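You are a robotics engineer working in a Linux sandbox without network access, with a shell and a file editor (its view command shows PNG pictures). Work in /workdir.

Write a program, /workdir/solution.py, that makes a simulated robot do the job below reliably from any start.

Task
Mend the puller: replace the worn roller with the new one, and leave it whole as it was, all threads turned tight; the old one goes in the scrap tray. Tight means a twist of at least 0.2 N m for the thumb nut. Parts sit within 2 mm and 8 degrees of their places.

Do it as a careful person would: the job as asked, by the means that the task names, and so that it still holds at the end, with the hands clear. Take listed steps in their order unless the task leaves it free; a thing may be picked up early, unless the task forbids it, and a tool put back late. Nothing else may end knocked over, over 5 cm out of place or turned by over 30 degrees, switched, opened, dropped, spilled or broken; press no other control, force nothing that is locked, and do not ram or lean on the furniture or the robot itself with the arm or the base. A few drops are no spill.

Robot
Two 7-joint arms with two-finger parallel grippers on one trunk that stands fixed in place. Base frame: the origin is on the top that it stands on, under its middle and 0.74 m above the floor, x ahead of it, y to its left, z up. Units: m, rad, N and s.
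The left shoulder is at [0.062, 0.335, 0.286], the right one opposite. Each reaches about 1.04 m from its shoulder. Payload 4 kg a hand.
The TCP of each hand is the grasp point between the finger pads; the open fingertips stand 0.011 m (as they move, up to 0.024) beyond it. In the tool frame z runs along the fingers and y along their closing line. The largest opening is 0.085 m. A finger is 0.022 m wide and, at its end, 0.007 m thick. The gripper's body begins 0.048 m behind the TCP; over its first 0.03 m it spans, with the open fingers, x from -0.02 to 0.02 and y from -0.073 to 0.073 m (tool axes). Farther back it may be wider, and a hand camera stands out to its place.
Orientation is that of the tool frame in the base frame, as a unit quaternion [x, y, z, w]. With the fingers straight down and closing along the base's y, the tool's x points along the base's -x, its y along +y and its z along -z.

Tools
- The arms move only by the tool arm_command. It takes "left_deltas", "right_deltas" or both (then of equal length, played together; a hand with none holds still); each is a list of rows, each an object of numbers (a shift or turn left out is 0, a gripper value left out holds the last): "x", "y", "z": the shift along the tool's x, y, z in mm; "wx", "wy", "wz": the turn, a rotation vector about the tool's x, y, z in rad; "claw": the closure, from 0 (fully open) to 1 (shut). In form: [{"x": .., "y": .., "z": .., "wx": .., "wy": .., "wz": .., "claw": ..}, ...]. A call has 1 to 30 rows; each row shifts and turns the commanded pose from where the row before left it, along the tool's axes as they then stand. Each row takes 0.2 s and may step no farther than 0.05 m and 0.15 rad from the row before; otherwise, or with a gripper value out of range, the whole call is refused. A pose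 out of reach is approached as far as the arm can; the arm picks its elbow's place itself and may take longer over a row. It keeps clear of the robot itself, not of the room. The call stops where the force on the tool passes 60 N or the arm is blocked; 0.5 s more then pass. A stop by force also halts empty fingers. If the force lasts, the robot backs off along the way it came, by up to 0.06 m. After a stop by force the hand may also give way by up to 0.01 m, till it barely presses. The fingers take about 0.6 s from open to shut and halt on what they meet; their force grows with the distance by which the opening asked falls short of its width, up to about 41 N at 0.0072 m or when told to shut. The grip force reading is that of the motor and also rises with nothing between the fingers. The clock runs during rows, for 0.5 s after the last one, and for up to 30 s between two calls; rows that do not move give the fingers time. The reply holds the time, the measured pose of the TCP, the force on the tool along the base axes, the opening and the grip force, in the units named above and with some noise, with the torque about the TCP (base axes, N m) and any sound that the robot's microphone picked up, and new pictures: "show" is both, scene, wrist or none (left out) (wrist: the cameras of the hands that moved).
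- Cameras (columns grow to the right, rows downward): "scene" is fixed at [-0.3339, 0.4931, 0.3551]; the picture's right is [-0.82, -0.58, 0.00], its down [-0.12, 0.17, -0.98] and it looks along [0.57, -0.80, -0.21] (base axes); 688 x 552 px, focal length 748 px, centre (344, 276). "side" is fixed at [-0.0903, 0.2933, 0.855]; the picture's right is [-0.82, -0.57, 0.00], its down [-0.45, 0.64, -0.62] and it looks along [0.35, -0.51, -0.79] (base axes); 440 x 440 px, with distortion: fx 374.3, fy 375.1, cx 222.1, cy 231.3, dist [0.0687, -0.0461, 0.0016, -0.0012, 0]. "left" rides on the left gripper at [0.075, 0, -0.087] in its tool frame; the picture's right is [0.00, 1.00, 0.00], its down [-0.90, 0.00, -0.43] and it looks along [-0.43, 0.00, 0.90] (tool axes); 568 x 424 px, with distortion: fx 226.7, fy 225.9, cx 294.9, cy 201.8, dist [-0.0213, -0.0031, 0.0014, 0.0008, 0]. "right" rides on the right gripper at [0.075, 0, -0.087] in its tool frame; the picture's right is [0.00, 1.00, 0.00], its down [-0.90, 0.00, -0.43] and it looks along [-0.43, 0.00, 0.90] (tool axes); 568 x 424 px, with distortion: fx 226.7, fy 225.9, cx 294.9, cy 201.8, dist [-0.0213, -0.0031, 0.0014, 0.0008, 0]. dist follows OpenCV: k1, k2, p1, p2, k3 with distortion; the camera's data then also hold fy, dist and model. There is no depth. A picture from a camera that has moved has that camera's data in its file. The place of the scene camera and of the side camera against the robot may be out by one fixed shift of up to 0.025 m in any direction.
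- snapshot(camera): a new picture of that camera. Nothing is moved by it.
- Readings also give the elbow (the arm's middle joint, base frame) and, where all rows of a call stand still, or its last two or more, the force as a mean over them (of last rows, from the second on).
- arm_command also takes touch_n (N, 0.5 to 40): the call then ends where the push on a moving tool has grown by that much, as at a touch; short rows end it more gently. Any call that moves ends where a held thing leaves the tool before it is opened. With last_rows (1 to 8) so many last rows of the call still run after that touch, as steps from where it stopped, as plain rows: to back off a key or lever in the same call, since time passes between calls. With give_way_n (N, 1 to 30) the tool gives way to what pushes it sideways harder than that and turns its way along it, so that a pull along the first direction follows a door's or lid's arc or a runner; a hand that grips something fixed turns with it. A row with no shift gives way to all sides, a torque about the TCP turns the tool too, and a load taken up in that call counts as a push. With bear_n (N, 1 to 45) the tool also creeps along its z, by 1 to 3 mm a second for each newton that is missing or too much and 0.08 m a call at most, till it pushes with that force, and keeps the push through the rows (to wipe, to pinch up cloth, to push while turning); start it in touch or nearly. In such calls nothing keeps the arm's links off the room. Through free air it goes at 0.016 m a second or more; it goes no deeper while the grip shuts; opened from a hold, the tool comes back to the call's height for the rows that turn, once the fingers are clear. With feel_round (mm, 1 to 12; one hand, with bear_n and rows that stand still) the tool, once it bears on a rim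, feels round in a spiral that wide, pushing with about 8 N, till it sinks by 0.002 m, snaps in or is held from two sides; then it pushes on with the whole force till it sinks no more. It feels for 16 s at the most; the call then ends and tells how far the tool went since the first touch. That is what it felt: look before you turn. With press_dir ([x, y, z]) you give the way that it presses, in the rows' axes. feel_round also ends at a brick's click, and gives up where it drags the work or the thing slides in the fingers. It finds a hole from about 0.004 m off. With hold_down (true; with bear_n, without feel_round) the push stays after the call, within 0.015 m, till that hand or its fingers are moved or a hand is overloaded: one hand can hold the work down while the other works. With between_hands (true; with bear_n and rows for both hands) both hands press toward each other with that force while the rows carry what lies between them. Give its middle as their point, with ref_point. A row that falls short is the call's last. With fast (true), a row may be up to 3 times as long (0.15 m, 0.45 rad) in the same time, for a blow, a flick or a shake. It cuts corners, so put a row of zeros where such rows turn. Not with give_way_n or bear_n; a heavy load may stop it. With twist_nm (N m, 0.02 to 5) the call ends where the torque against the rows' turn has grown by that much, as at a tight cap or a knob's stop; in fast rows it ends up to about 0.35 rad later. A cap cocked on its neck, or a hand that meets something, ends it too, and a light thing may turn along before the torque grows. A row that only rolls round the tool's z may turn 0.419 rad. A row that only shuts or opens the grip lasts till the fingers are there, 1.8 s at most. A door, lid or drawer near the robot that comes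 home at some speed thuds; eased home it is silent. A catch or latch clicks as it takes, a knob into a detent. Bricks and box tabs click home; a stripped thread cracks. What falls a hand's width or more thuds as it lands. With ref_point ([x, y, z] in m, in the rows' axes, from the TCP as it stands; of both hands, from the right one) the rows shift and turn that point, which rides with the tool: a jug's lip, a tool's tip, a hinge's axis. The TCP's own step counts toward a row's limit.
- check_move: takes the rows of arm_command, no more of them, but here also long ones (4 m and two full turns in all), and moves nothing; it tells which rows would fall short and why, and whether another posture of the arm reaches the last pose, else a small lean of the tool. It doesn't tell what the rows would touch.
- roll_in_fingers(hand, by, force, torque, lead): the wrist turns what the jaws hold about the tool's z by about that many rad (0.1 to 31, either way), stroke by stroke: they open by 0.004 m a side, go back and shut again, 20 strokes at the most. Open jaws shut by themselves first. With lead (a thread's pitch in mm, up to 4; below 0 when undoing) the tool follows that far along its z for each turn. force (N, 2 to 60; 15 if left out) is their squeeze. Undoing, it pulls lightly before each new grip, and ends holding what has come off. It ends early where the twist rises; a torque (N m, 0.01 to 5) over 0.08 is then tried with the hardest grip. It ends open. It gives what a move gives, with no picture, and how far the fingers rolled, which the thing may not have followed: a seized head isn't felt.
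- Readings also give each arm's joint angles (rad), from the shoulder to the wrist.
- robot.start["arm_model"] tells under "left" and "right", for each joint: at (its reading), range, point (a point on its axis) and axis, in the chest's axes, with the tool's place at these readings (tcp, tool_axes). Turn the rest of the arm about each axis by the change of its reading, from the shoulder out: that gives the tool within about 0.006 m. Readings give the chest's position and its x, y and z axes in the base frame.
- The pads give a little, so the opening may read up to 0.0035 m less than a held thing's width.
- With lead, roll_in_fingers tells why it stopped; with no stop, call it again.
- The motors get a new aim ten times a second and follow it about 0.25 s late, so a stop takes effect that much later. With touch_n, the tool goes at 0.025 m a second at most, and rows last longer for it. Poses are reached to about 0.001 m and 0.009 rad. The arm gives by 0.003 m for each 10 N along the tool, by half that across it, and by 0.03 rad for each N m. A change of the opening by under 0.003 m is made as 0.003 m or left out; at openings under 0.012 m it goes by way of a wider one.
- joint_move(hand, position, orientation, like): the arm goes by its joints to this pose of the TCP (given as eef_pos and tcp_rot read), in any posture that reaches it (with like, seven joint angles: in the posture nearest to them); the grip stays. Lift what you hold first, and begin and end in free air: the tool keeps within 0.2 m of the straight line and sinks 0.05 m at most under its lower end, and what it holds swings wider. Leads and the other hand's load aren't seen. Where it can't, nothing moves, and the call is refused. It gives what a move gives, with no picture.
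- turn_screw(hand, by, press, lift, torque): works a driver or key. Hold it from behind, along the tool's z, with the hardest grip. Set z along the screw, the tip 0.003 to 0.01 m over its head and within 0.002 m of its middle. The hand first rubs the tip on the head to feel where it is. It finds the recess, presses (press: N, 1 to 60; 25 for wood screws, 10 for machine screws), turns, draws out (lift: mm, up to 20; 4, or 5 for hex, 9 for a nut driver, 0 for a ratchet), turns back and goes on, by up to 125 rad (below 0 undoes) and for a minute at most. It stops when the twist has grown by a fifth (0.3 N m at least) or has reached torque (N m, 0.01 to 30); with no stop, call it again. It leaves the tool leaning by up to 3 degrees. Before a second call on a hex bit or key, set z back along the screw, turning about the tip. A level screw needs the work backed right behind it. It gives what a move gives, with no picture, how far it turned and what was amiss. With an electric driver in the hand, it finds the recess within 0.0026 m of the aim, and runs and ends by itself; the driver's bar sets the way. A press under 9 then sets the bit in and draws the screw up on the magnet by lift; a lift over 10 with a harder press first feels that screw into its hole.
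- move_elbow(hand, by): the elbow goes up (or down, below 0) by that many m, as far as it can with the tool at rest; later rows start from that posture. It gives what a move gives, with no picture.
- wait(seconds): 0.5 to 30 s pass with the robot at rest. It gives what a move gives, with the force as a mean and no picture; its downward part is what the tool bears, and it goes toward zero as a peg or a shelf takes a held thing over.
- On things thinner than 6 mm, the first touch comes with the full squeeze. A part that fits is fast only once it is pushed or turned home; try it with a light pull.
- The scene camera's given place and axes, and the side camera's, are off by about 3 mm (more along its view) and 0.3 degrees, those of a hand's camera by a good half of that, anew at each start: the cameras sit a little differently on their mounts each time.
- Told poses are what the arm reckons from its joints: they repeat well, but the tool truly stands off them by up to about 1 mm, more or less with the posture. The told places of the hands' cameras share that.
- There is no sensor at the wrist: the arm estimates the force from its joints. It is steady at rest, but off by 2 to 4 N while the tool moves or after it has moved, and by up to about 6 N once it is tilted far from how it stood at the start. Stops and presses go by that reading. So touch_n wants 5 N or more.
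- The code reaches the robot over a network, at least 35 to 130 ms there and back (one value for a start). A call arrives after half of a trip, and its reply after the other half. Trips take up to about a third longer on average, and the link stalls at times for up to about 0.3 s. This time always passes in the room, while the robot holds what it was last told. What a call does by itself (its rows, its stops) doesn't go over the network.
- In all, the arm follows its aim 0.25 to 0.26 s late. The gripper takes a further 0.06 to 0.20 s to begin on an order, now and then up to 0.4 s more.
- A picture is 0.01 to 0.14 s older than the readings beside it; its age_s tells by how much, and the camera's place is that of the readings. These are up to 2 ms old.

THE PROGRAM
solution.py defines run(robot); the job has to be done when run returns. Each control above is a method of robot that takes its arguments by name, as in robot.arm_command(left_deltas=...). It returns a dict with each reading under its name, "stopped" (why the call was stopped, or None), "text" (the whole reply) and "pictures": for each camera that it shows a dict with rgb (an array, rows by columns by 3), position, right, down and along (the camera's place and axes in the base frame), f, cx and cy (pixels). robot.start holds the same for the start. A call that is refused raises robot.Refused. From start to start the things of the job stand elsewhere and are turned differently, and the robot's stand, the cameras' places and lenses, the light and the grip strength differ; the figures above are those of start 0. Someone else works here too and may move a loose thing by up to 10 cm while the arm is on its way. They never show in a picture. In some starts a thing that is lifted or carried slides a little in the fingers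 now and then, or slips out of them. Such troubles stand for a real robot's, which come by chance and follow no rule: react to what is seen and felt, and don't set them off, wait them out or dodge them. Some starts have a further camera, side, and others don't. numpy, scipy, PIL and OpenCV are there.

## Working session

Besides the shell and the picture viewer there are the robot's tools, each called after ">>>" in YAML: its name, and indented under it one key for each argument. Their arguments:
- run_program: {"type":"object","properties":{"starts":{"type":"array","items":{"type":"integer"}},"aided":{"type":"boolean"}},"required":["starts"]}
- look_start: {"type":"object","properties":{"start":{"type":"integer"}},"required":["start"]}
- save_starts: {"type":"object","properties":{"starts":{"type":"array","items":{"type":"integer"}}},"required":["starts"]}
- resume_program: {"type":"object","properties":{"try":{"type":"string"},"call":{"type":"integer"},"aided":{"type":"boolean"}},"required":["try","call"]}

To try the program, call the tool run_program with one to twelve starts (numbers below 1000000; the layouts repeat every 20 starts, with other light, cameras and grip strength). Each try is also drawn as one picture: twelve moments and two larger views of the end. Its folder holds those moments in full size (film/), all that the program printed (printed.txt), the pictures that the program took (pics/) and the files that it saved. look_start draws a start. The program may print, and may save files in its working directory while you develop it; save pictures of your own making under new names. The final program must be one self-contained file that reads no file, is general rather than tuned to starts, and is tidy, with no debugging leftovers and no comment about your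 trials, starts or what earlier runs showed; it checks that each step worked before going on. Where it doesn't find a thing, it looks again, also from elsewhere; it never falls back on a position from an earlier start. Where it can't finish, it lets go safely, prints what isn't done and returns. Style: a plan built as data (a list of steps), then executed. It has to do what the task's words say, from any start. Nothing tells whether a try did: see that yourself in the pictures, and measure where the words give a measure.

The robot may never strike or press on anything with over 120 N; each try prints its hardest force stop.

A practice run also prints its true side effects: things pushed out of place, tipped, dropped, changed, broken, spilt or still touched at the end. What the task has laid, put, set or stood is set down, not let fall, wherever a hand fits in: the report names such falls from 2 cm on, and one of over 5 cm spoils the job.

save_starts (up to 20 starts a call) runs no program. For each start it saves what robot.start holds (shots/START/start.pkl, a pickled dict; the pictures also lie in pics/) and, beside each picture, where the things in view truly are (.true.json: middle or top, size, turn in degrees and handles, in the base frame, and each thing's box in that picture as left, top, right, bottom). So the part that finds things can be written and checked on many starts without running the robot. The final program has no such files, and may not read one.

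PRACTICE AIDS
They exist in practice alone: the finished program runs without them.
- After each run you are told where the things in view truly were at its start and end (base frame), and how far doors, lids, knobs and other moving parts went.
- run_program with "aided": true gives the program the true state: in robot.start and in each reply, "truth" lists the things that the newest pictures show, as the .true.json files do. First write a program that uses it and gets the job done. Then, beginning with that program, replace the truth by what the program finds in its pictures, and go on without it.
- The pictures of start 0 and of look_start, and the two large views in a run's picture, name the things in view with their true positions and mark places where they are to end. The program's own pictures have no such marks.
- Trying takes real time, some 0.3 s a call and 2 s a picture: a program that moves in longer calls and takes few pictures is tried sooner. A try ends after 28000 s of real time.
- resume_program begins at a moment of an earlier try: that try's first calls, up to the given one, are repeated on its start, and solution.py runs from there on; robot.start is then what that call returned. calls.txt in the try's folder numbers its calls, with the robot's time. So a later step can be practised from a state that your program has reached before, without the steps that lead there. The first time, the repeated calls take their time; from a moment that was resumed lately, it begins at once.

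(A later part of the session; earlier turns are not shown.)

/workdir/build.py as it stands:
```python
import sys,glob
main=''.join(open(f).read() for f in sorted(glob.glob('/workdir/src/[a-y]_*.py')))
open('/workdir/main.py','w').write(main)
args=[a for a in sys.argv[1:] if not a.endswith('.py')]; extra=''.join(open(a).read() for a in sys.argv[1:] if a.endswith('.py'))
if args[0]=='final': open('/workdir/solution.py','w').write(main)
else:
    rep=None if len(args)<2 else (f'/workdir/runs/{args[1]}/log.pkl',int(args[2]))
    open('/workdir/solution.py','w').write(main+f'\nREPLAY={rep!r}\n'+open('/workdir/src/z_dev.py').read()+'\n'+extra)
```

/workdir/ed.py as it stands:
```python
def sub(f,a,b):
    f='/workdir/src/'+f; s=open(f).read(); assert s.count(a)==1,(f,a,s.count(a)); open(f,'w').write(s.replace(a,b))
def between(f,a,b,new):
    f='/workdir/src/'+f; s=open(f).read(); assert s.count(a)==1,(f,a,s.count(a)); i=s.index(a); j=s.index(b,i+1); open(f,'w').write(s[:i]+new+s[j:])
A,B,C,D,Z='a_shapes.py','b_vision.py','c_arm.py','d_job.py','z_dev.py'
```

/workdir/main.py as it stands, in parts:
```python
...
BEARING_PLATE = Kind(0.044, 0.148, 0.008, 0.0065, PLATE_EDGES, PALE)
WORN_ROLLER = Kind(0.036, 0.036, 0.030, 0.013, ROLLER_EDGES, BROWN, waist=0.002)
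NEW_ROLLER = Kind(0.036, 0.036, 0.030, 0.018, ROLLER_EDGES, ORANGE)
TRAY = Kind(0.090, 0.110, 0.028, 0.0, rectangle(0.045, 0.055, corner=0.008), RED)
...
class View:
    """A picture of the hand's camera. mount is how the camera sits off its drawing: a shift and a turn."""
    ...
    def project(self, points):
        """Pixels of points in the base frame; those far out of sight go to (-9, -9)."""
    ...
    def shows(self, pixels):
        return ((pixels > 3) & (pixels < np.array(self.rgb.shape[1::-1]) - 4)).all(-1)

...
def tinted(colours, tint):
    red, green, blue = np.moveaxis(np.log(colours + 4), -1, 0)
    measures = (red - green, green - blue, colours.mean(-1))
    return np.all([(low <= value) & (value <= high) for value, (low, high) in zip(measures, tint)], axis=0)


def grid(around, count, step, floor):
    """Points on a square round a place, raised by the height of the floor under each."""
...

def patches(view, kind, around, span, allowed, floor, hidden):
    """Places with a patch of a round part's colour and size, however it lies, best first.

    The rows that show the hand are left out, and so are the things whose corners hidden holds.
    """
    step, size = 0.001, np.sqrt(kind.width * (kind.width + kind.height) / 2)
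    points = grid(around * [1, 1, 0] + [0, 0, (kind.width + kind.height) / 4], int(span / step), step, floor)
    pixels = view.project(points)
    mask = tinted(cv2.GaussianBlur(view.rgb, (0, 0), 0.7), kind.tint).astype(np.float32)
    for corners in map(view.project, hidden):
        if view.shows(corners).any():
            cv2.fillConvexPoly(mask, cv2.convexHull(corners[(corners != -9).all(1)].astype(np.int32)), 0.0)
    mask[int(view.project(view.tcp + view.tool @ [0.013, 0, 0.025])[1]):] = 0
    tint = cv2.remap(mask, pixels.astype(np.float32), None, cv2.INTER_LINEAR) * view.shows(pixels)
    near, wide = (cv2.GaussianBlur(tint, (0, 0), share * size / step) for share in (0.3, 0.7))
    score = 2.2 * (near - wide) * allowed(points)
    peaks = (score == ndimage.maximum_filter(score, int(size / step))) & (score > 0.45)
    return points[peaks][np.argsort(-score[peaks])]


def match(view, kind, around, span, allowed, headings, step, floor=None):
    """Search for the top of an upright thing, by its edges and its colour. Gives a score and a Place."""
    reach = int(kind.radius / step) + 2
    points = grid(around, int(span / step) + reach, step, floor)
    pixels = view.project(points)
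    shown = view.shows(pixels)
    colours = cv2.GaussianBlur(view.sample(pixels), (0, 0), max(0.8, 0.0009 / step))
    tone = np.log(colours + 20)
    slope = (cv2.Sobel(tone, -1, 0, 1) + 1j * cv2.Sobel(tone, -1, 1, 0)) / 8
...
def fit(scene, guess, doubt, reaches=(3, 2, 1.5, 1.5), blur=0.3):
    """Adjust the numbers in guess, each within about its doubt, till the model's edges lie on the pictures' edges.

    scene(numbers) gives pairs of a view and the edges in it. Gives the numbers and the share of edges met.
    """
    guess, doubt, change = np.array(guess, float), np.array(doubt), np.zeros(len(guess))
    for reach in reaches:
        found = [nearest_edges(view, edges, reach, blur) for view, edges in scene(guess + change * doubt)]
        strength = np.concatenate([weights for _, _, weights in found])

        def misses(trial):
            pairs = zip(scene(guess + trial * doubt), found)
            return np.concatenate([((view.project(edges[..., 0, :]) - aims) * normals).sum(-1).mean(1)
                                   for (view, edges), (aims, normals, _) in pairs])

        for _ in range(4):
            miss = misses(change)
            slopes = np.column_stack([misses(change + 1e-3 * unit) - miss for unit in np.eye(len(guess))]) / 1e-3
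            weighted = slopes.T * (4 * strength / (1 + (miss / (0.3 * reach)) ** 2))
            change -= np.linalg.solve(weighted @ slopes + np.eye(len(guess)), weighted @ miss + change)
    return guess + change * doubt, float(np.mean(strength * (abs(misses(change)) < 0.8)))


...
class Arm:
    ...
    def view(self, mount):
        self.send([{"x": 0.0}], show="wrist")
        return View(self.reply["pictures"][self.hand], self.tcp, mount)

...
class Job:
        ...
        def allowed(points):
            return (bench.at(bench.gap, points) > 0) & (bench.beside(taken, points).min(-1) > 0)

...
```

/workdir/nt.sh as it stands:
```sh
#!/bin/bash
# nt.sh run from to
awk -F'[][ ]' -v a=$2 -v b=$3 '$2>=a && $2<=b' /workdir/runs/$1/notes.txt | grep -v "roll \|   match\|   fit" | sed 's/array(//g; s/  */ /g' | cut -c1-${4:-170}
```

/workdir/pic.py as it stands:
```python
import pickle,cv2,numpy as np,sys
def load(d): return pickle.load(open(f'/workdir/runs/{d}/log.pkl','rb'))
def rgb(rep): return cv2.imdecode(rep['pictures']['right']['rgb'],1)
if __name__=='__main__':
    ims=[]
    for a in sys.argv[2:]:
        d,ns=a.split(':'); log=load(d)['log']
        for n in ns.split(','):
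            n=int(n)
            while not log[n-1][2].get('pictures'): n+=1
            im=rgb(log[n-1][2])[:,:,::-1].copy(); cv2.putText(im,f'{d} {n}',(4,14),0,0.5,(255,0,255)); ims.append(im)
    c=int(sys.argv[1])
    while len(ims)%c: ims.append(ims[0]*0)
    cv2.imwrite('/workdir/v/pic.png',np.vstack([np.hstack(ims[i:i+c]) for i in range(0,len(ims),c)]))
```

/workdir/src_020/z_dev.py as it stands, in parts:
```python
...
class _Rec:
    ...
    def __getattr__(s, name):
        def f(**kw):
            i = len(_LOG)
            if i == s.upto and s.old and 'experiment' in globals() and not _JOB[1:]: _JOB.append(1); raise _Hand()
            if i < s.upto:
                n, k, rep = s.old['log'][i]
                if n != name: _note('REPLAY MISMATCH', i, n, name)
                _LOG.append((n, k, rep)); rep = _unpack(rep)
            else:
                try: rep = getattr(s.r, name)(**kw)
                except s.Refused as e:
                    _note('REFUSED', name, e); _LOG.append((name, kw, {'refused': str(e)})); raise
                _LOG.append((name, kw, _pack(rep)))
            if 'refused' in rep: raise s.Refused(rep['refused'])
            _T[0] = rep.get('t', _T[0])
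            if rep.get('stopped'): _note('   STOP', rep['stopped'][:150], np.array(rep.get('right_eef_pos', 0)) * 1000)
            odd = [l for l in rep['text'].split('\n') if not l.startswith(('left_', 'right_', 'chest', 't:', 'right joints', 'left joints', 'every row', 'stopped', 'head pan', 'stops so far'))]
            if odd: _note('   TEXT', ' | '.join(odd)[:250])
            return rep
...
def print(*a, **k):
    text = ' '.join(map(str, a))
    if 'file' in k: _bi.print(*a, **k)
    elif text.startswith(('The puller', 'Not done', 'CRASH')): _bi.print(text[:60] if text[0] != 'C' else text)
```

```bash
cd /workdir; python3 - <<'E'
from ed import *
between(B,'def patches(','def match(','''def patches(view, kind, around, span, allowed, floor, hidden):
    """Places with a patch of a round part's colour and size, however it lies, best first.

    The rows that show the hand are left out, and so are the things whose corners hidden holds.
    """
    step, size = 0.001, np.sqrt(kind.width * (kind.width + kind.height) / 2)
    middle = around * [1, 1, 0] + [0, 0, (kind.width + kind.height) / 4]
    points = grid(middle, int((span + 2 * size) / step), step, floor)
    pixels = view.project(points)
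    mask = tinted(cv2.GaussianBlur(view.rgb, (0, 0), 0.7), kind.tint).astype(np.float32)
    for corners in map(view.project, hidden):
        if view.shows(corners).any():
            cv2.fillConvexPoly(mask, cv2.convexHull(corners[(corners != -9).all(1)].astype(np.int32)), 0.0)
    mask[int(view.project(view.tcp + view.tool @ [0.013, 0, 0.025])[1]):] = 0
    tint = cv2.remap(mask, pixels.astype(np.float32), None, cv2.INTER_LINEAR) * view.shows(pixels)
    near, wide = (cv2.GaussianBlur(tint, (0, 0), share * size / step) for share in (0.3, 0.7))
    score = 2.2 * (near - wide) * allowed(points) * (abs(points - middle)[..., :2].max(-1) < span)
    peaks = (score == ndimage.maximum_filter(score, int(size / step))) & (score > 0.45)
    return points[peaks][np.argsort(-score[peaks])]


''')
E
cp main.py main_old.py; python3 build.py dev; cat > t_p.py <<'E'
import numpy as np, main as M, main_old as O
from pic import *
for run,n,kind,p,fl in [('020_start120',333,'NEW_ROLLER',[349.1,133.1,16],0),('020_start126',288,'NEW_ROLLER',[272.2,57.7,30],.014),('020_start129',249,'WORN_ROLLER',[415.3,-291,20],.004),('020_start138',230,'WORN_ROLLER',[285.3,35.3,30],.014)]:
    r=load(run)['log'][n-1][2]
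    for X in (O,M):
        v=X.View(dict(r['pictures']['right'],rgb=rgb(r)),np.array(r['right_eef_pos']),np.zeros(6))
        print(run,X.__name__,X.patches(v,getattr(X,kind),np.array(p)/1000,0.025,lambda p:True,lambda p:fl,[])*1000)
E
python3 t_p.py
```

```text
020_start120 main_old []
020_start120 main [[350.1 132.1  16.5]]
020_start126 main_old []
020_start126 main [[272.2  58.7  30.5]]
020_start129 main_old []
020_start129 main [[ 416.3 -288.    20.5]]
020_start138 main_old []
020_start138 main [[283.3  38.3  30.5]]
```

```bash
cd /workdir; ./nt.sh 020_start124 512 612 150 | head -70; echo; ./nt.sh 020_start122 495 560 150 | head -60
```

```text
[514 t779] TEXT heard: thud
[515 t780] SLIP left thumb nut [212.5 70. 123.3] op 0.0
[515 t780] TROUBLE slip
[517 t782] STEP put_on left thumb nut
[518 t782] best [212.5 45. 220. ] [-90. 0.] of 710
[521 t785] sightings left thumb nut [[74.5, 12. , 10.2])]
[522 t785] best [ 92.2 -5.7 150.3] [-45. 0.] of 249
[525 t789] sightings left thumb nut [[73.5, 21. , 10.2])]
[526 t789] best [ 94.5 26.6 116. ] [-165. -25.] of 106
[529 t795] posture 0.45 [78.3 15.9 26. ] [240.9 90. ] [('thumb nut', [0.073, 0.012, 0.008], 55.0, 0)]
[530 t795] best [ 212.5 -125. 240. ] [-90. 0.] of 679
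[533 t806] sightings left thumb nut [[73.5, 11. , 10.2]), [ 352.5, -194. , 14.2])]
[534 t806] best [ 352.5 -219. 84.2] [-90. 0.] of 523
[537 t810] sightings left thumb nut [[ 339.5, -200. , 14.2])]
[538 t810] best [ 315.4 -206.5 84.2] [-165. 0.] of 267
[540 t814] posture 0.36 [ 333.7 -194. 30. ] [103.4 90. ] [('worn roller', [0.337, -0.182, 0.019], -136.0, 0), ('scrap tray', [0.337, -0.182, 0.014], -
[541 t814] best [212.5 215. 240. ] [-90. 0.] of 480
[544 t826] sightings left thumb nut []
[545 t826] best [112.5 45. 200. ] [-90. 0.] of 629
[548 t831] sightings left thumb nut [[73.5, 12. , 10.2])]
[549 t831] best [312.5 45. 200. ] [-90. 0.] of 683
[551 t834] sightings left thumb nut [[80.5, 13. , 10.2])]
[552 t834] best [ 300. -225. 330.] [-90. 0.] of 679
[555 t840] sightings left thumb nut [[ 350. , -196. , 14.2])]
[556 t840] best [240. -45. 330.] [-90. 0.] of 696
[558 t843] sightings left thumb nut [[74. , 11. , 10.2]), [ 357. , -183. , 14.2])]
[559 t843] best [240. 145. 330.] [-90. 0.] of 544
[561 t846] sightings left thumb nut [[75. , 12. , 10.2])]
[562 t846] best [420. 25. 330.] [-90. 0.] of 606
[564 t850] sightings left thumb nut [[651. , 183. , 10.2]), [648. , 214. , 10.2])]
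[565 t850] best [598.8 183. 63.1] [-180. 25.] of 48
[571 t863] sightings left thumb nut []
[572 t863] best [602.2 201.7 67.5] [-165. 20.] of 41
[575 t866] sightings left thumb nut []
[580 t881] TROUBLE the left thumb nut is nowhere to be seen
[581 t882] STEP reserve_room gear cover
[582 t882] best [170. 179. 23.2] [-90. 0.] of 3908
[582 t882] STEP reserve_room bearing plate
[583 t882] best [386. 197. 23.2] [-90. 0.] of 2393
[583 t882] STEP take_off gear cover
[584 t887] TROUBLE there is no free way for the hand
[585 t888] STEP take_off gear cover
[586 t889] TROUBLE there is no free way for the hand
[587 t890] STEP take_off gear cover
[588 t892] TROUBLE there is no free way for the hand
[589 t893] STEP take_off gear cover
[590 t894] TROUBLE there is no free way for the hand
[591 t895] STEP take_off gear cover
[592 t896] TROUBLE there is no free way for the hand
[593 t897] STEP take_off gear cover
[594 t898] TROUBLE there is no free way for the hand
[595 t899] STEP take_off gear cover
[596 t900] TROUBLE there is no free way for the hand
[597 t901] STEP take_off gear cover
[598 t902] TROUBLE there is no free way for the hand
[599 t903] STEP take_off gear cover
[600 t904] TROUBLE there is no free way for the hand
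[601 t905] STEP take_off gear cover
[602 t906] TROUBLE there is no free way for the hand
[603 t908] STEP take_off gear cover
[604 t909] TROUBLE there is no free way for the hand
[605 t910] STEP take_off gear cover
[606 t911] TROUBLE there is no free way for the hand
[607 t912] STEP withdraw
[607 t912] TROUBLE there is no free way for the hand

[498 t732] SLIP left spacer [190.1 84.7 123.7] op 0.0
[498 t732] TROUBLE slip
[500 t734] STEP put_on left spacer
[507 t743] best [190.1 59.7 220. ] [-90. 0.] of 698
[510 t745] sightings left spacer [[212.1, 215.7, 7.4]), [223.1, -9.3, 21.4]), [247.1, 8.7, 21.4]), [142.1, -17.3, 7.4])]
[511 t745] best [212.1 148.7 92. ] [-90. 25.] of 169
[514 t749] sightings left spacer [[212.1, 216.7, 7.4])]
[515 t749] best [270.7 201. 50.4] [-15. 35.] of 77
[521 t758] posture 0.90 [214.1 216.5 15.5] [21.6 90. ] [('spacer', [0.215, 0.216, 0.008], -69.0, 90)]
[523 t762] best [216.5 210.6 27.9] [-248.4 -20. ] of 2
[528 t777] hold left spacer [ 0.2 -7. 21.2] lean -20 op 0.014 grip 42.2
[530 t778] best [94. 85. 27.6] [-135. -20.] of 874
[532 t783] TEXT heard: thud
[533 t784] SLIP left spacer [192. 185.1 238. ] op 0.0
[533 t784] TROUBLE slip
[534 t785] STEP put_on left spacer
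[535 t785] best [192. 160.1 220. ] [-90. 0.] of 569
[540 t795] sightings left spacer [[336. , 311.1, 7.4]), [146. , 84.1, 7.4]), [151. , 317.1, 7.4]), [209. , 107.1, 7.4])]
[541 t795] best [336. 258.9 60.3] [-90. 25.] of 54
[546 t804] sightings left spacer [[334. , 311.1, 7.4])]
[547 t804] best [346.5 264.4 141.1] [-255. -30.] of 7
[552 t816] posture 0.98 [335.3 311.2 15.5] [16.3 90. ] [('spacer', [0.336, 0.311, 0.008], 107.0, 90)]
[554 t821] TROUBLE there is no room for the hand
[555 t822] STEP put_on left spacer
[556 t822] best [335.3 248.4 212.3] [-90. 10.] of 182
```

```bash
cd /workdir; cat drawb.py; cat runs/020_start124/printed.txt | tail -3; ls runs/020_start124
```

```text
import numpy as np,cv2,main as M
def draw(b,title=''):
    im=np.zeros(b.bare.shape+(3,),np.uint8); im[b.gap>0]=(90,90,90); im[b.bare]=(200,200,200)
    d=b.beside(b.blocks(),b.points); n=len(b.robot)+len(M.PULLER_BLOCKS)
    im[d[...,:len(b.robot)].min(-1)<0]=(0,0,0); im[d[...,len(b.robot):n].min(-1)<0]=(200,100,0)
    for i,name in enumerate(b.places):
        im[d[...,n+i]<0]={'scrap tray':(0,0,220),'new roller':(0,140,255),'gear cover':(0,160,0),'bearing plate':(255,255,120)}.get(name,(200,0,200))
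    im=np.ascontiguousarray(im[::-1,::-1][30:,10:-30]); cv2.putText(im,title,(4,14),0,0.5,(0,255,255)); return im
def sheet(ims,out,cols=4):
    while len(ims)%cols: ims.append(np.zeros_like(ims[0]))
    cv2.imwrite(out,np.vstack([np.hstack(ims[i:i+cols]) for i in range(0,len(ims),cols)]))
Not done: take_off gear cover; take_off right spacer; take_o
calls.txt
film
film.png
log.pkl
notes.txt
pics
printed.txt
solution.py
```

```bash
cd /workdir; python3 pic.py 3 020_start124:521,525,529,564,571,575
```

```text
(no output)
```

View /workdir/v/pic.png

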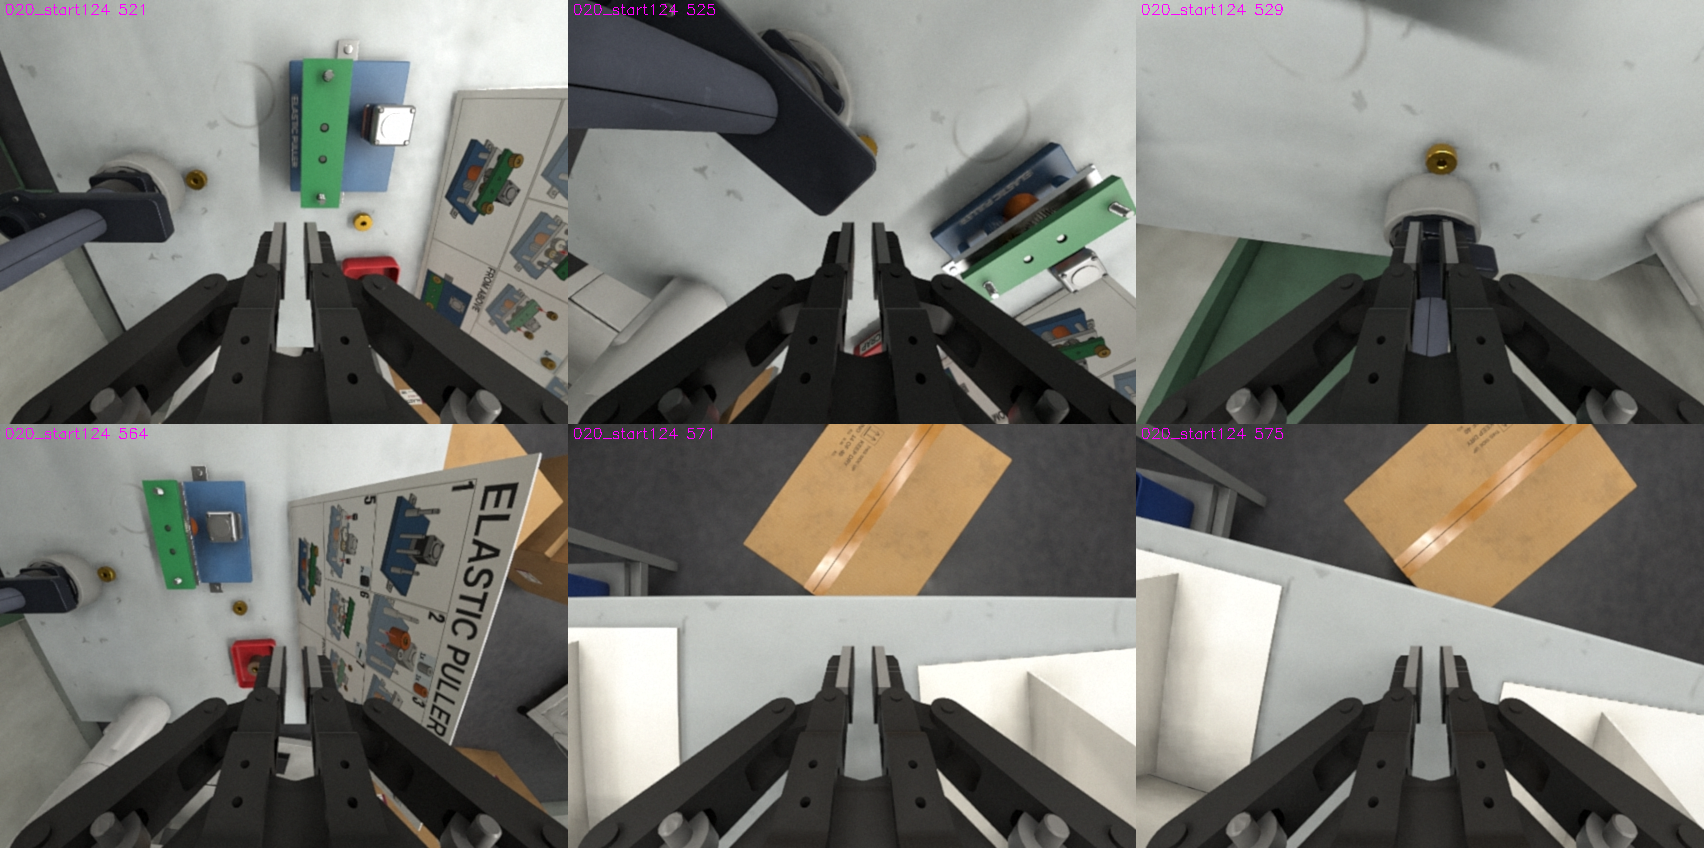

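```bash
cd /workdir; ./nt.sh 020_start131 455 530 150 | head -50; echo; ./nt.sh 020_start133 212 272 150 | head -40;  python3 pic.py 3 020_start131:475,484 020_start133:222,335 020_start127:103,350
```

```text
[455 t755] locate large gear True [ 159.8 -100.3 10. ] truth [ 160. -101. 5.] yaw -89.0 tilt 0
[455 t755] STEP take_off bearing plate
[460 t764] hold bearing plate [-0.3 0. 15. ] lean 0 op 0.044 grip 42.6
[462 t766] best [ 53. 143.3 23. ] [-90. 0.] of 941
[466 t772] SLIP bearing plate [ 53.4 144.5 31.8] op 0.0
[466 t772] push [ 53. 143.3 22. ] off [0.4 1.2 9.8] F [-1.6, 0.1, 4.6]
[466 t772] TROUBLE the bearing plate is not between the fingers
[468 t777] STEP take_off bearing plate
[469 t777] best [ 53.4 119.5 220. ] [-90. 0.] of 615
[472 t779] sightings bearing plate [[ 61.4, 142.5, 8. ])]
[473 t779] best [ 61.4 117.5 118. ] [-90. 0.] of 638
[476 t784] locate bearing plate True [ 60.8 143.6 8. ] truth [ 61. 143. 4.] yaw -90.0 tilt 0
[478 t785] best [ 60.8 143.6 23.2] [-90. 0.] of 7
[482 t788] locate bearing plate True [ 61.1 143.1 8. ] truth [ 61. 143. 4.] yaw -90.0 tilt 0
[485 t792] STOP stopped in row 1 (right hand): the force on the tool passed its limit at 60 N (the readings are from after the stop); the commanded po
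[485 t792] hold bearing plate [-1.4 0. 21.3] lean 0 op 0.0468 grip 0.6
[487 t793] best [ 53. 144.4 29.3] [-90. 0.] of 930
[489 t797] push [ 53. 144.4 28.3] off [ 0.6 0.1 -0.9] F [-0.7, 2.1, 0.4]
[492 t800] locate bearing plate False [ 53. 143. 8.] truth [ 54. 201. 4.] yaw -90.0 tilt 0
[492 t800] TROUBLE the bearing plate does not stand where it was put
[494 t802] STEP take_off bearing plate
[495 t802] best [ 53.7 119.4 220. ] [-90. 0.] of 614
[498 t805] sightings bearing plate [[ 53.7, 200.4, 8. ])]
[499 t805] best [ 75.4 187.9 118. ] [-30. 0.] of 394
[502 t811] locate bearing plate True [ 54. 200.8 8. ] truth [ 54. 201. 4.] yaw -90.0 tilt 0
[504 t812] best [ 54. 192. 25.8] [-90.2 25. ] of 4
[510 t822] locate bearing plate True [ 53.8 200.8 8. ] truth [ 54. 201. 4.] yaw -90.0 tilt 0
[513 t826] hold bearing plate [-0.1 0. 19.6] lean 25 op 0.044 grip 42.3
[514 t827] TROUBLE there is no room for the hand
[515 t838] STEP take_off bearing plate
[515 t838] TROUBLE there is no room for the hand
[515 t838] STEP take_off bearing plate
[515 t838] TROUBLE there is no room for the hand
[515 t838] STEP take_off bearing plate
[515 t838] TROUBLE there is no room for the hand
[515 t838] STEP take_off bearing plate
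[515 t838] TROUBLE there is no room for the hand
[515 t838] STEP take_off bearing plate
[515 t838] TROUBLE there is no room for the hand
[515 t838] STEP take_off bearing plate
[515 t838] TROUBLE there is no room for the hand
[515 t838] STEP take_off bearing plate
[515 t838] TROUBLE there is no room for the hand
[515 t838] STEP take_off bearing plate
[515 t838] TROUBLE there is no room for the hand
[515 t838] STEP take_off bearing plate
[515 t838] TROUBLE there is no room for the hand
[516 t869] TEXT heard: thud
[517 t871] SLIP bearing plate [ 54. 191.9 128.3] op 0.0
[517 t871] push [ 53.8 192.1 26. ] off [ 0.2 -0.2 102.3] F [-0.6, 2.6, 0.3]

[214 t398] hold large gear [-0.1 0. 14.3] lean 0 op 0.0359 grip 44.2
[216 t401] SLIP large gear [240.4 90. 125.4] op 0.0
[216 t401] TROUBLE slip
[218 t403] STEP take_off large gear
[225 t412] best [240.4 65. 220. ] [-90. 0.] of 707
[228 t414] sightings large gear []
[229 t414] best [ 240.4 -105. 240. ] [-90. 0.] of 697
[232 t418] sightings large gear []
[233 t418] best [240.4 235. 240. ] [-90. 0.] of 432
[235 t423] sightings large gear []
[236 t423] best [140.4 65. 200. ] [-90. 0.] of 677
[239 t426] sightings large gear []
[240 t426] best [340.4 65. 200. ] [-90. 0.] of 672
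[242 t430] sightings large gear []
[243 t430] best [ 300. -225. 330.] [-90. 0.] of 678
[246 t434] sightings large gear []
[247 t434] best [240. -45. 330.] [-90. 0.] of 695
[249 t438] sightings large gear []
[250 t438] best [240. 145. 330.] [-90. 0.] of 546
[252 t440] sightings large gear []
[253 t440] best [420. 25. 330.] [-90. 0.] of 608
[255 t443] sightings large gear []
[256 t443] best [ 440. -185. 330.] [-90. 0.] of 732
[258 t446] sightings large gear []
[259 t446] best [ 360. -385. 330.] [-90. 0.] of 672
[261 t449] sightings large gear []
[262 t449] best [140. 15. 330.] [-90. 0.] of 620
[264 t455] sightings large gear []
[265 t455] best [ 140. -125. 330.] [-90. 0.] of 581
[267 t459] sightings large gear []
[267 t459] TROUBLE the large gear is nowhere to be seen
[268 t460] STEP reserve_room bearing plate
[269 t460] best [386. 188. 23.2] [-90. 0.] of 1047
[269 t460] STEP take_off bearing plate
```

View /workdir/v/pic.png

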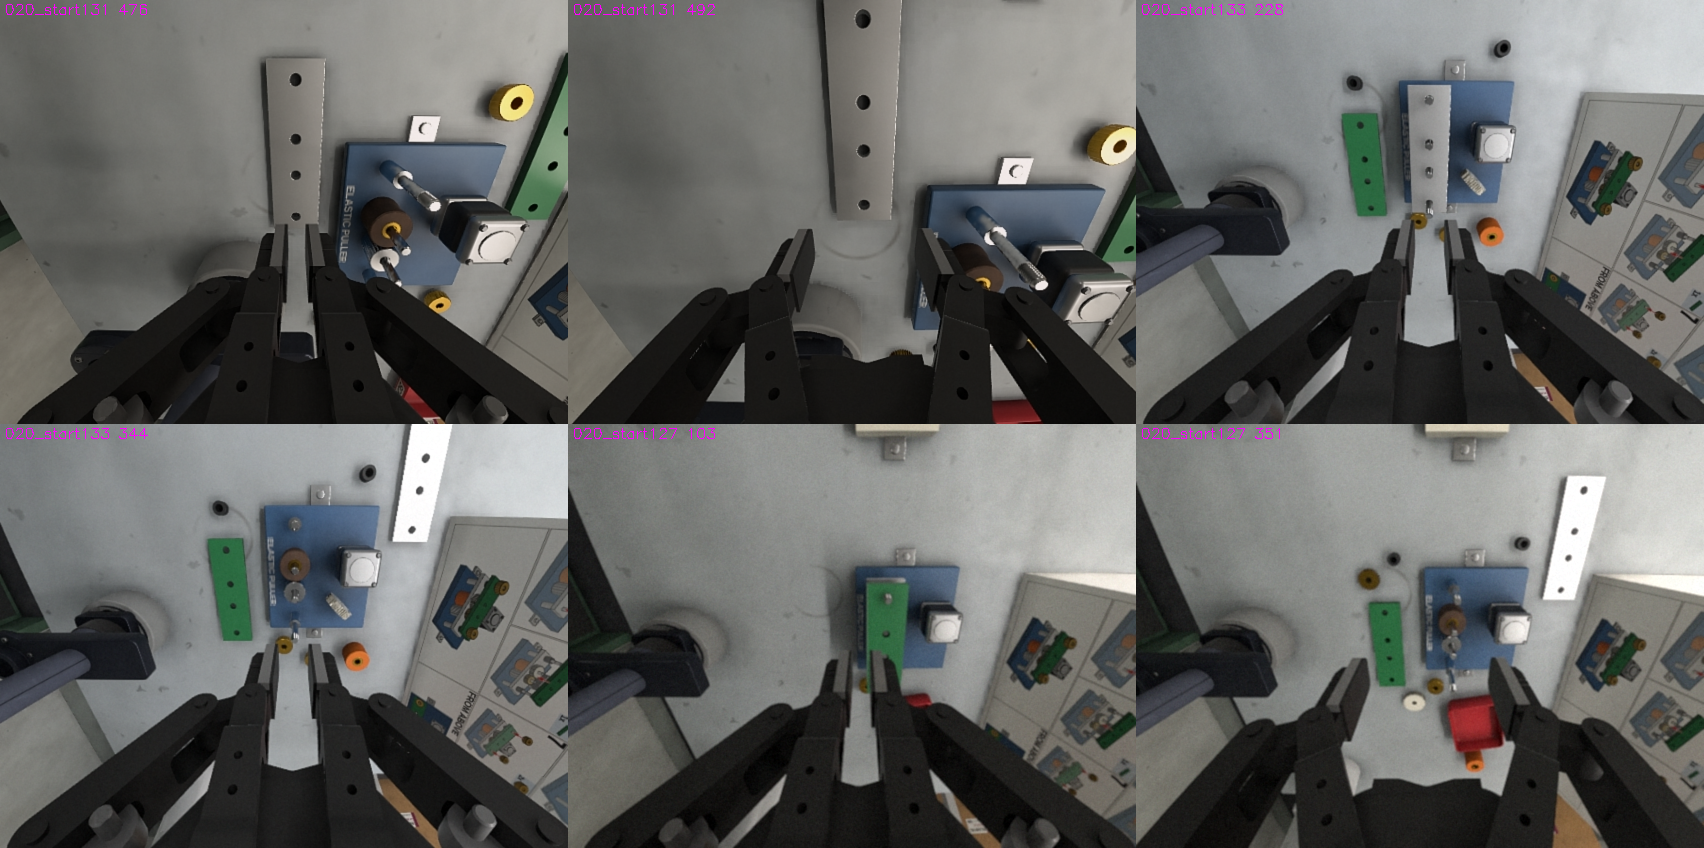

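```bash
cd /workdir; python3 - <<'E'
from pic import *
np.set_printoptions(suppress=True,precision=1,linewidth=200)
log=load('020_start131')['log']
for i in range(477,493):
    n,k,r=log[i]
    if n!='arm_command': continue
    t=[t for t in r.get('truth') or [] if t['name']=='bearing plate']
    print(i+1,len(k['right_deltas']),k['right_deltas'][0],{a:b for a,b in k.items() if a!='right_deltas'},np.array(r['right_eef_pos'])*1000,r['right_force'],r['right_opening'],r['right_grasp_force'],[(x['centre'],x['yaw']) for x in t],(r['stopped'] or '')[:400], r['right_joint angles'], r['right_elbow'])
E
grep -n "STOP" runs/0{14,15,16,19,20}*/notes.txt | grep "60 N" | cut -c1-60,190-260
```

```text
479 1 {'x': 0.0, 'y': 0.1, 'z': -10.5, 'wx': -0.0, 'wy': 0.001, 'wz': -0.0} {} [ 61.4 116.8 127.3] [-1.4, 0.9, -1.0] 0.0583 0.0 [([0.061, 0.143, 0.004], -90.0)]  [0.935, 0.806, -1.063, 1.754, 0.805, 1.08, -0.714] [0.2448, -0.0939, 0.581]
480 1 {'x': 26.3, 'y': -0.6, 'z': -0.2, 'wx': 0.001, 'wy': -0.001, 'wz': -0.0} {} [ 60.7 143.2 127.2] [-2.4, 1.0, -1.6] 0.0583 0.1 [([0.061, 0.143, 0.004], -90.0)]  [0.977, 0.845, -1.042, 1.658, 0.803, 1.122, -0.677] [0.2409, -0.077, 0.5688]
481 2 {'x': 0.1, 'y': -0.0, 'z': 24.7, 'wx': 0.001, 'wy': -0.0, 'wz': -0.001} {} [ 60.8 143.   76.9] [-1.6, 2.3, 0.5] 0.0583 0.0 [([0.061, 0.143, 0.004], -90.0)]  [1.004, 0.918, -0.984, 1.709, 0.89, 1.026, -0.742] [0.2449, -0.0549, 0.5459]
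482 1 {'x': 0.0} {'show': 'wrist'} [ 61.1 142.9  77.7] [-1.7, 2.2, 0.2] 0.0583 0.2 [([0.061, 0.143, 0.004], -90.0)]  [1.002, 0.916, -0.984, 1.709, 0.89, 1.026, -0.742] [0.2449, -0.0559, 0.546]
483 2 {'x': -0.1, 'y': 0.1, 'z': 20.0, 'wx': 0.002, 'wy': -0.001, 'wz': -0.0} {} [ 61.2 143.3  37. ] [-1.9, 2.1, -2.1] 0.0583 0.1 [([0.05, 0.198, 0.004], -90.0)]  [1.028, 0.977, -0.922, 1.726, 0.942, 0.953, -0.773] [0.2451, -0.0381, 0.5251]
484 2 {'x': -0.0, 'y': -0.0, 'z': 7.1, 'wx': -0.001, 'wy': 0.001, 'wz': -0.0} {'touch_n': 10} [ 59.5 143.1  26.4] [-2.6, -1.1, 5.7] 0.0589 1.9 [([0.05, 0.198, 0.004], -90.0)]  [1.035, 0.993, -0.906, 1.735, 0.96, 0.927, -0.784] [0.2449, -0.0331, 0.5203]
485 1 {'claw': 1.0} {} [ 57.5 144.5  29.3] [-2.4, 1.3, 0.4] 0.0468 0.6 [([0.054, 0.201, 0.004], -90.0)] stopped in row 1 (right hand): the force on the tool passed its limit at 60 N (the readings are from after the stop); the commanded pose is now the measured one [1.033, 0.993, -0.915, 1.73, 0.953, 0.93, -0.768] [0.246, -0.0339, 0.5199]
486 2 {'x': -0.0, 'y': -0.1, 'z': -7.7, 'wx': -0.013, 'wy': -0.0, 'wz': 0.0} {} [ 58.1 143.9  43.9] [-2.0, 4.0, -1.3] 0.0468 0.0 [([0.054, 0.201, 0.004], -90.0)]  [1.035, 0.96, -0.923, 1.73, 0.937, 0.951, -0.766] [0.2409, -0.0399, 0.531]
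488 1 {'x': 0.1, 'y': -4.6, 'z': -19.8, 'wx': 0.001, 'wy': -0.0, 'wz': 0.011} {} [ 53.4 144.4  64.2] [-1.5, 2.0, -1.3] 0.0468 0.2 [([0.054, 0.201, 0.004], -90.0)]  [1.035, 0.927, -0.946, 1.717, 0.897, 0.986, -0.756] [0.2371, -0.048, 0.543]
489 10 {'x': 0.0, 'y': -0.1, 'z': 3.6, 'wx': 0.001, 'wy': -0.002, 'wz': 0.001} {'touch_n': 10} [ 53.6 144.5  27.4] [-0.7, 2.1, 0.4] 0.0468 0.1 [([0.054, 0.201, 0.004], -90.0)]  [1.063, 0.979, -0.887, 1.737, 0.951, 0.915, -0.794] [0.235, -0.0311, 0.525]
490 1 {'claw': 0.3200468933177023} {} [ 53.5 144.6  27.4] [-1.5, 1.9, 0.0] 0.0577 0.1 [([0.054, 0.201, 0.004], -90.0)]  [1.063, 0.977, -0.883, 1.737, 0.949, 0.913, -0.803] [0.235, -0.0311, 0.525]
491 3 {'x': 0.0, 'y': -0.0, 'z': -18.4, 'wx': -0.0, 'wy': 0.0, 'wz': -0.0} {} [ 53.3 144.3  82.8] [-2.2, 1.3, -2.7] 0.0577 0.0 [([0.054, 0.201, 0.004], -90.0)]  [1.021, 0.901, -0.972, 1.703, 0.866, 1.023, -0.744] [0.237, -0.0558, 0.5512]
492 1 {'x': 0.0} {'show': 'wrist'} [ 53.7 144.4  82.6] [-1.8, 1.5, -2.3] 0.0577 0.0 [([0.054, 0.201, 0.004], -90.0)]  [1.021, 0.902, -0.972, 1.702, 0.866, 1.025, -0.742] [0.238, -0.056, 0.5511]
493 1 {'claw': 0.2063305978898008} {} [ 53.8 144.4  82.5] [-1.8, 1.4, -2.5] 0.0676 0.0 [([0.054, 0.201, 0.004], -90.0)]  [1.021, 0.902, -0.972, 1.702, 0.866, 1.025, -0.742] [0.238, -0.056, 0.5511]
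runs/020_start131/notes.txt:2419:[485 t792]    STOP stopped is now the me [ 57.5 144.5  29.3]
```

```bash
cd /workdir; cat > movers.py <<'E'
import sys,glob,re; from pic import *
np.set_printoptions(suppress=True,precision=0,linewidth=200)
for d in sorted(sum([glob.glob(f'/workdir/runs/{a}*') for a in sys.argv[1:]],[])):
    try: log=load(d.split('/')[-1])['log']
    except Exception as e: continue
    prev=None
    for i,(n,k,r) in enumerate(log):
        if 'truth' not in r or 'right_eef_pos' not in r: continue
        T=[t for t in r['truth'] if 'centre' in t]; p=np.array(r['right_eef_pos'])
        if prev is not None:
            for t in T:
                olds=[o for o in prev[0] if o['name']==t['name']]; news=[o for o in T if o['name']==t['name']]
                if not olds or len(olds)!=len(news): continue
                c=np.array(t['centre']); o=min(olds,key=lambda o:np.linalg.norm(o['centre']-c)); oc=np.array(o['centre'])
                if len(olds)>1:
                    o=max(olds,key=lambda o:min(np.linalg.norm(np.array(o['centre'])-x['centre']) for x in news)) if np.linalg.norm(oc-c)>0.012 else o; oc=np.array(o['centre'])
                if np.linalg.norm(oc-c)>0.012 and abs(oc[2]-c[2])<0.001 and c[2]<0.02 and np.linalg.norm(prev[1]-oc)>0.04 and i-prev[2]<3 and 'heard' not in r['text']:
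                    print(d[-12:],i+1,t['name'],oc*1000,'->',c*1000,'yaw',o['yaw'],t['yaw'],'tcp',prev[1]*1000,p*1000,'t',r['t'])
        prev=(T,p,i)
E
python3 movers.py 014 015 016 019 020
```

```text
/014_start41 140 spacer [ 278. -109.    7.] -> [189. 134.   7.] yaw -90.0 -90.0 tcp [188. 134.  82.] [188. 134.  81.] t 325.2
/014_start41 153 spacer [189. 134.   7.] -> [ 278. -109.    7.] yaw -90.0 -90.0 tcp [161. -81.  79.] [161. -81.  79.] t 342.8
/014_start41 230 bearing plate [ 350. -119.    4.] -> [ 298. -160.    4.] yaw -120.0 -120.0 tcp [ 350. -118.   78.] [ 350. -118.   37.] t 448.0
/014_start41 410 spacer [ 278. -109.    7.] -> [189. 134.   7.] yaw -90.0 -90.0 tcp [239.   8. 106.] [239.   8. 107.] t 661.7
/014_start55 101 thumb nut [143. -54.   8.] -> [ 136. -137.    8.] yaw 55.0 55.0 tcp [197. -64.  82.] [197. -64.  82.] t 277.5
/016_start77 204 thumb nut [278. -92.   8.] -> [ 309. -113.    8.] yaw 54.0 51.0 tcp [278. -91.  81.] [278. -91.  46.] t 420.1
/016_start77 205 thumb nut [ 309. -113.    8.] -> [ 335. -130.    8.] yaw 51.0 48.0 tcp [278. -91.  46.] [277. -91.  26.] t 421.5
019_start104 231 spacer [309. -99.   8.] -> [304. -83.   8.] yaw -74.0 106.0 tcp [277. -87.  87.] [277. -87.  87.] t 436.7
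019_start104 271 spacer [260. -90.   8.] -> [ 201. -134.    8.] yaw 135.0 131.0 tcp [270. -81.  82.] [271. -81.  27.] t 487.1
019_start106 566 large gear [35. 90.  5.] -> [82. 57.  5.] yaw -102.0 -101.0 tcp [34. 90. 79.] [34. 91. 41.] t 1128.5
019_start110 351 roller [ 85. 240.  18.] -> [ 79. 269.  17.] yaw 101.0 -77.0 tcp [142.  72. 129.] [142.  72. 129.] t 579.2
020_start122 68 thumb nut [273. -94.   8.] -> [ 228. -154.    8.] yaw 51.0 50.0 tcp [ 276. -116.   80.] [ 276. -116.   80.] t 162.9
020_start131 483 bearing plate [ 61. 143.   4.] -> [ 50. 198.   4.] yaw -90.0 -90.0 tcp [ 61. 143.  78.] [ 61. 143.  37.] t 789.8
```

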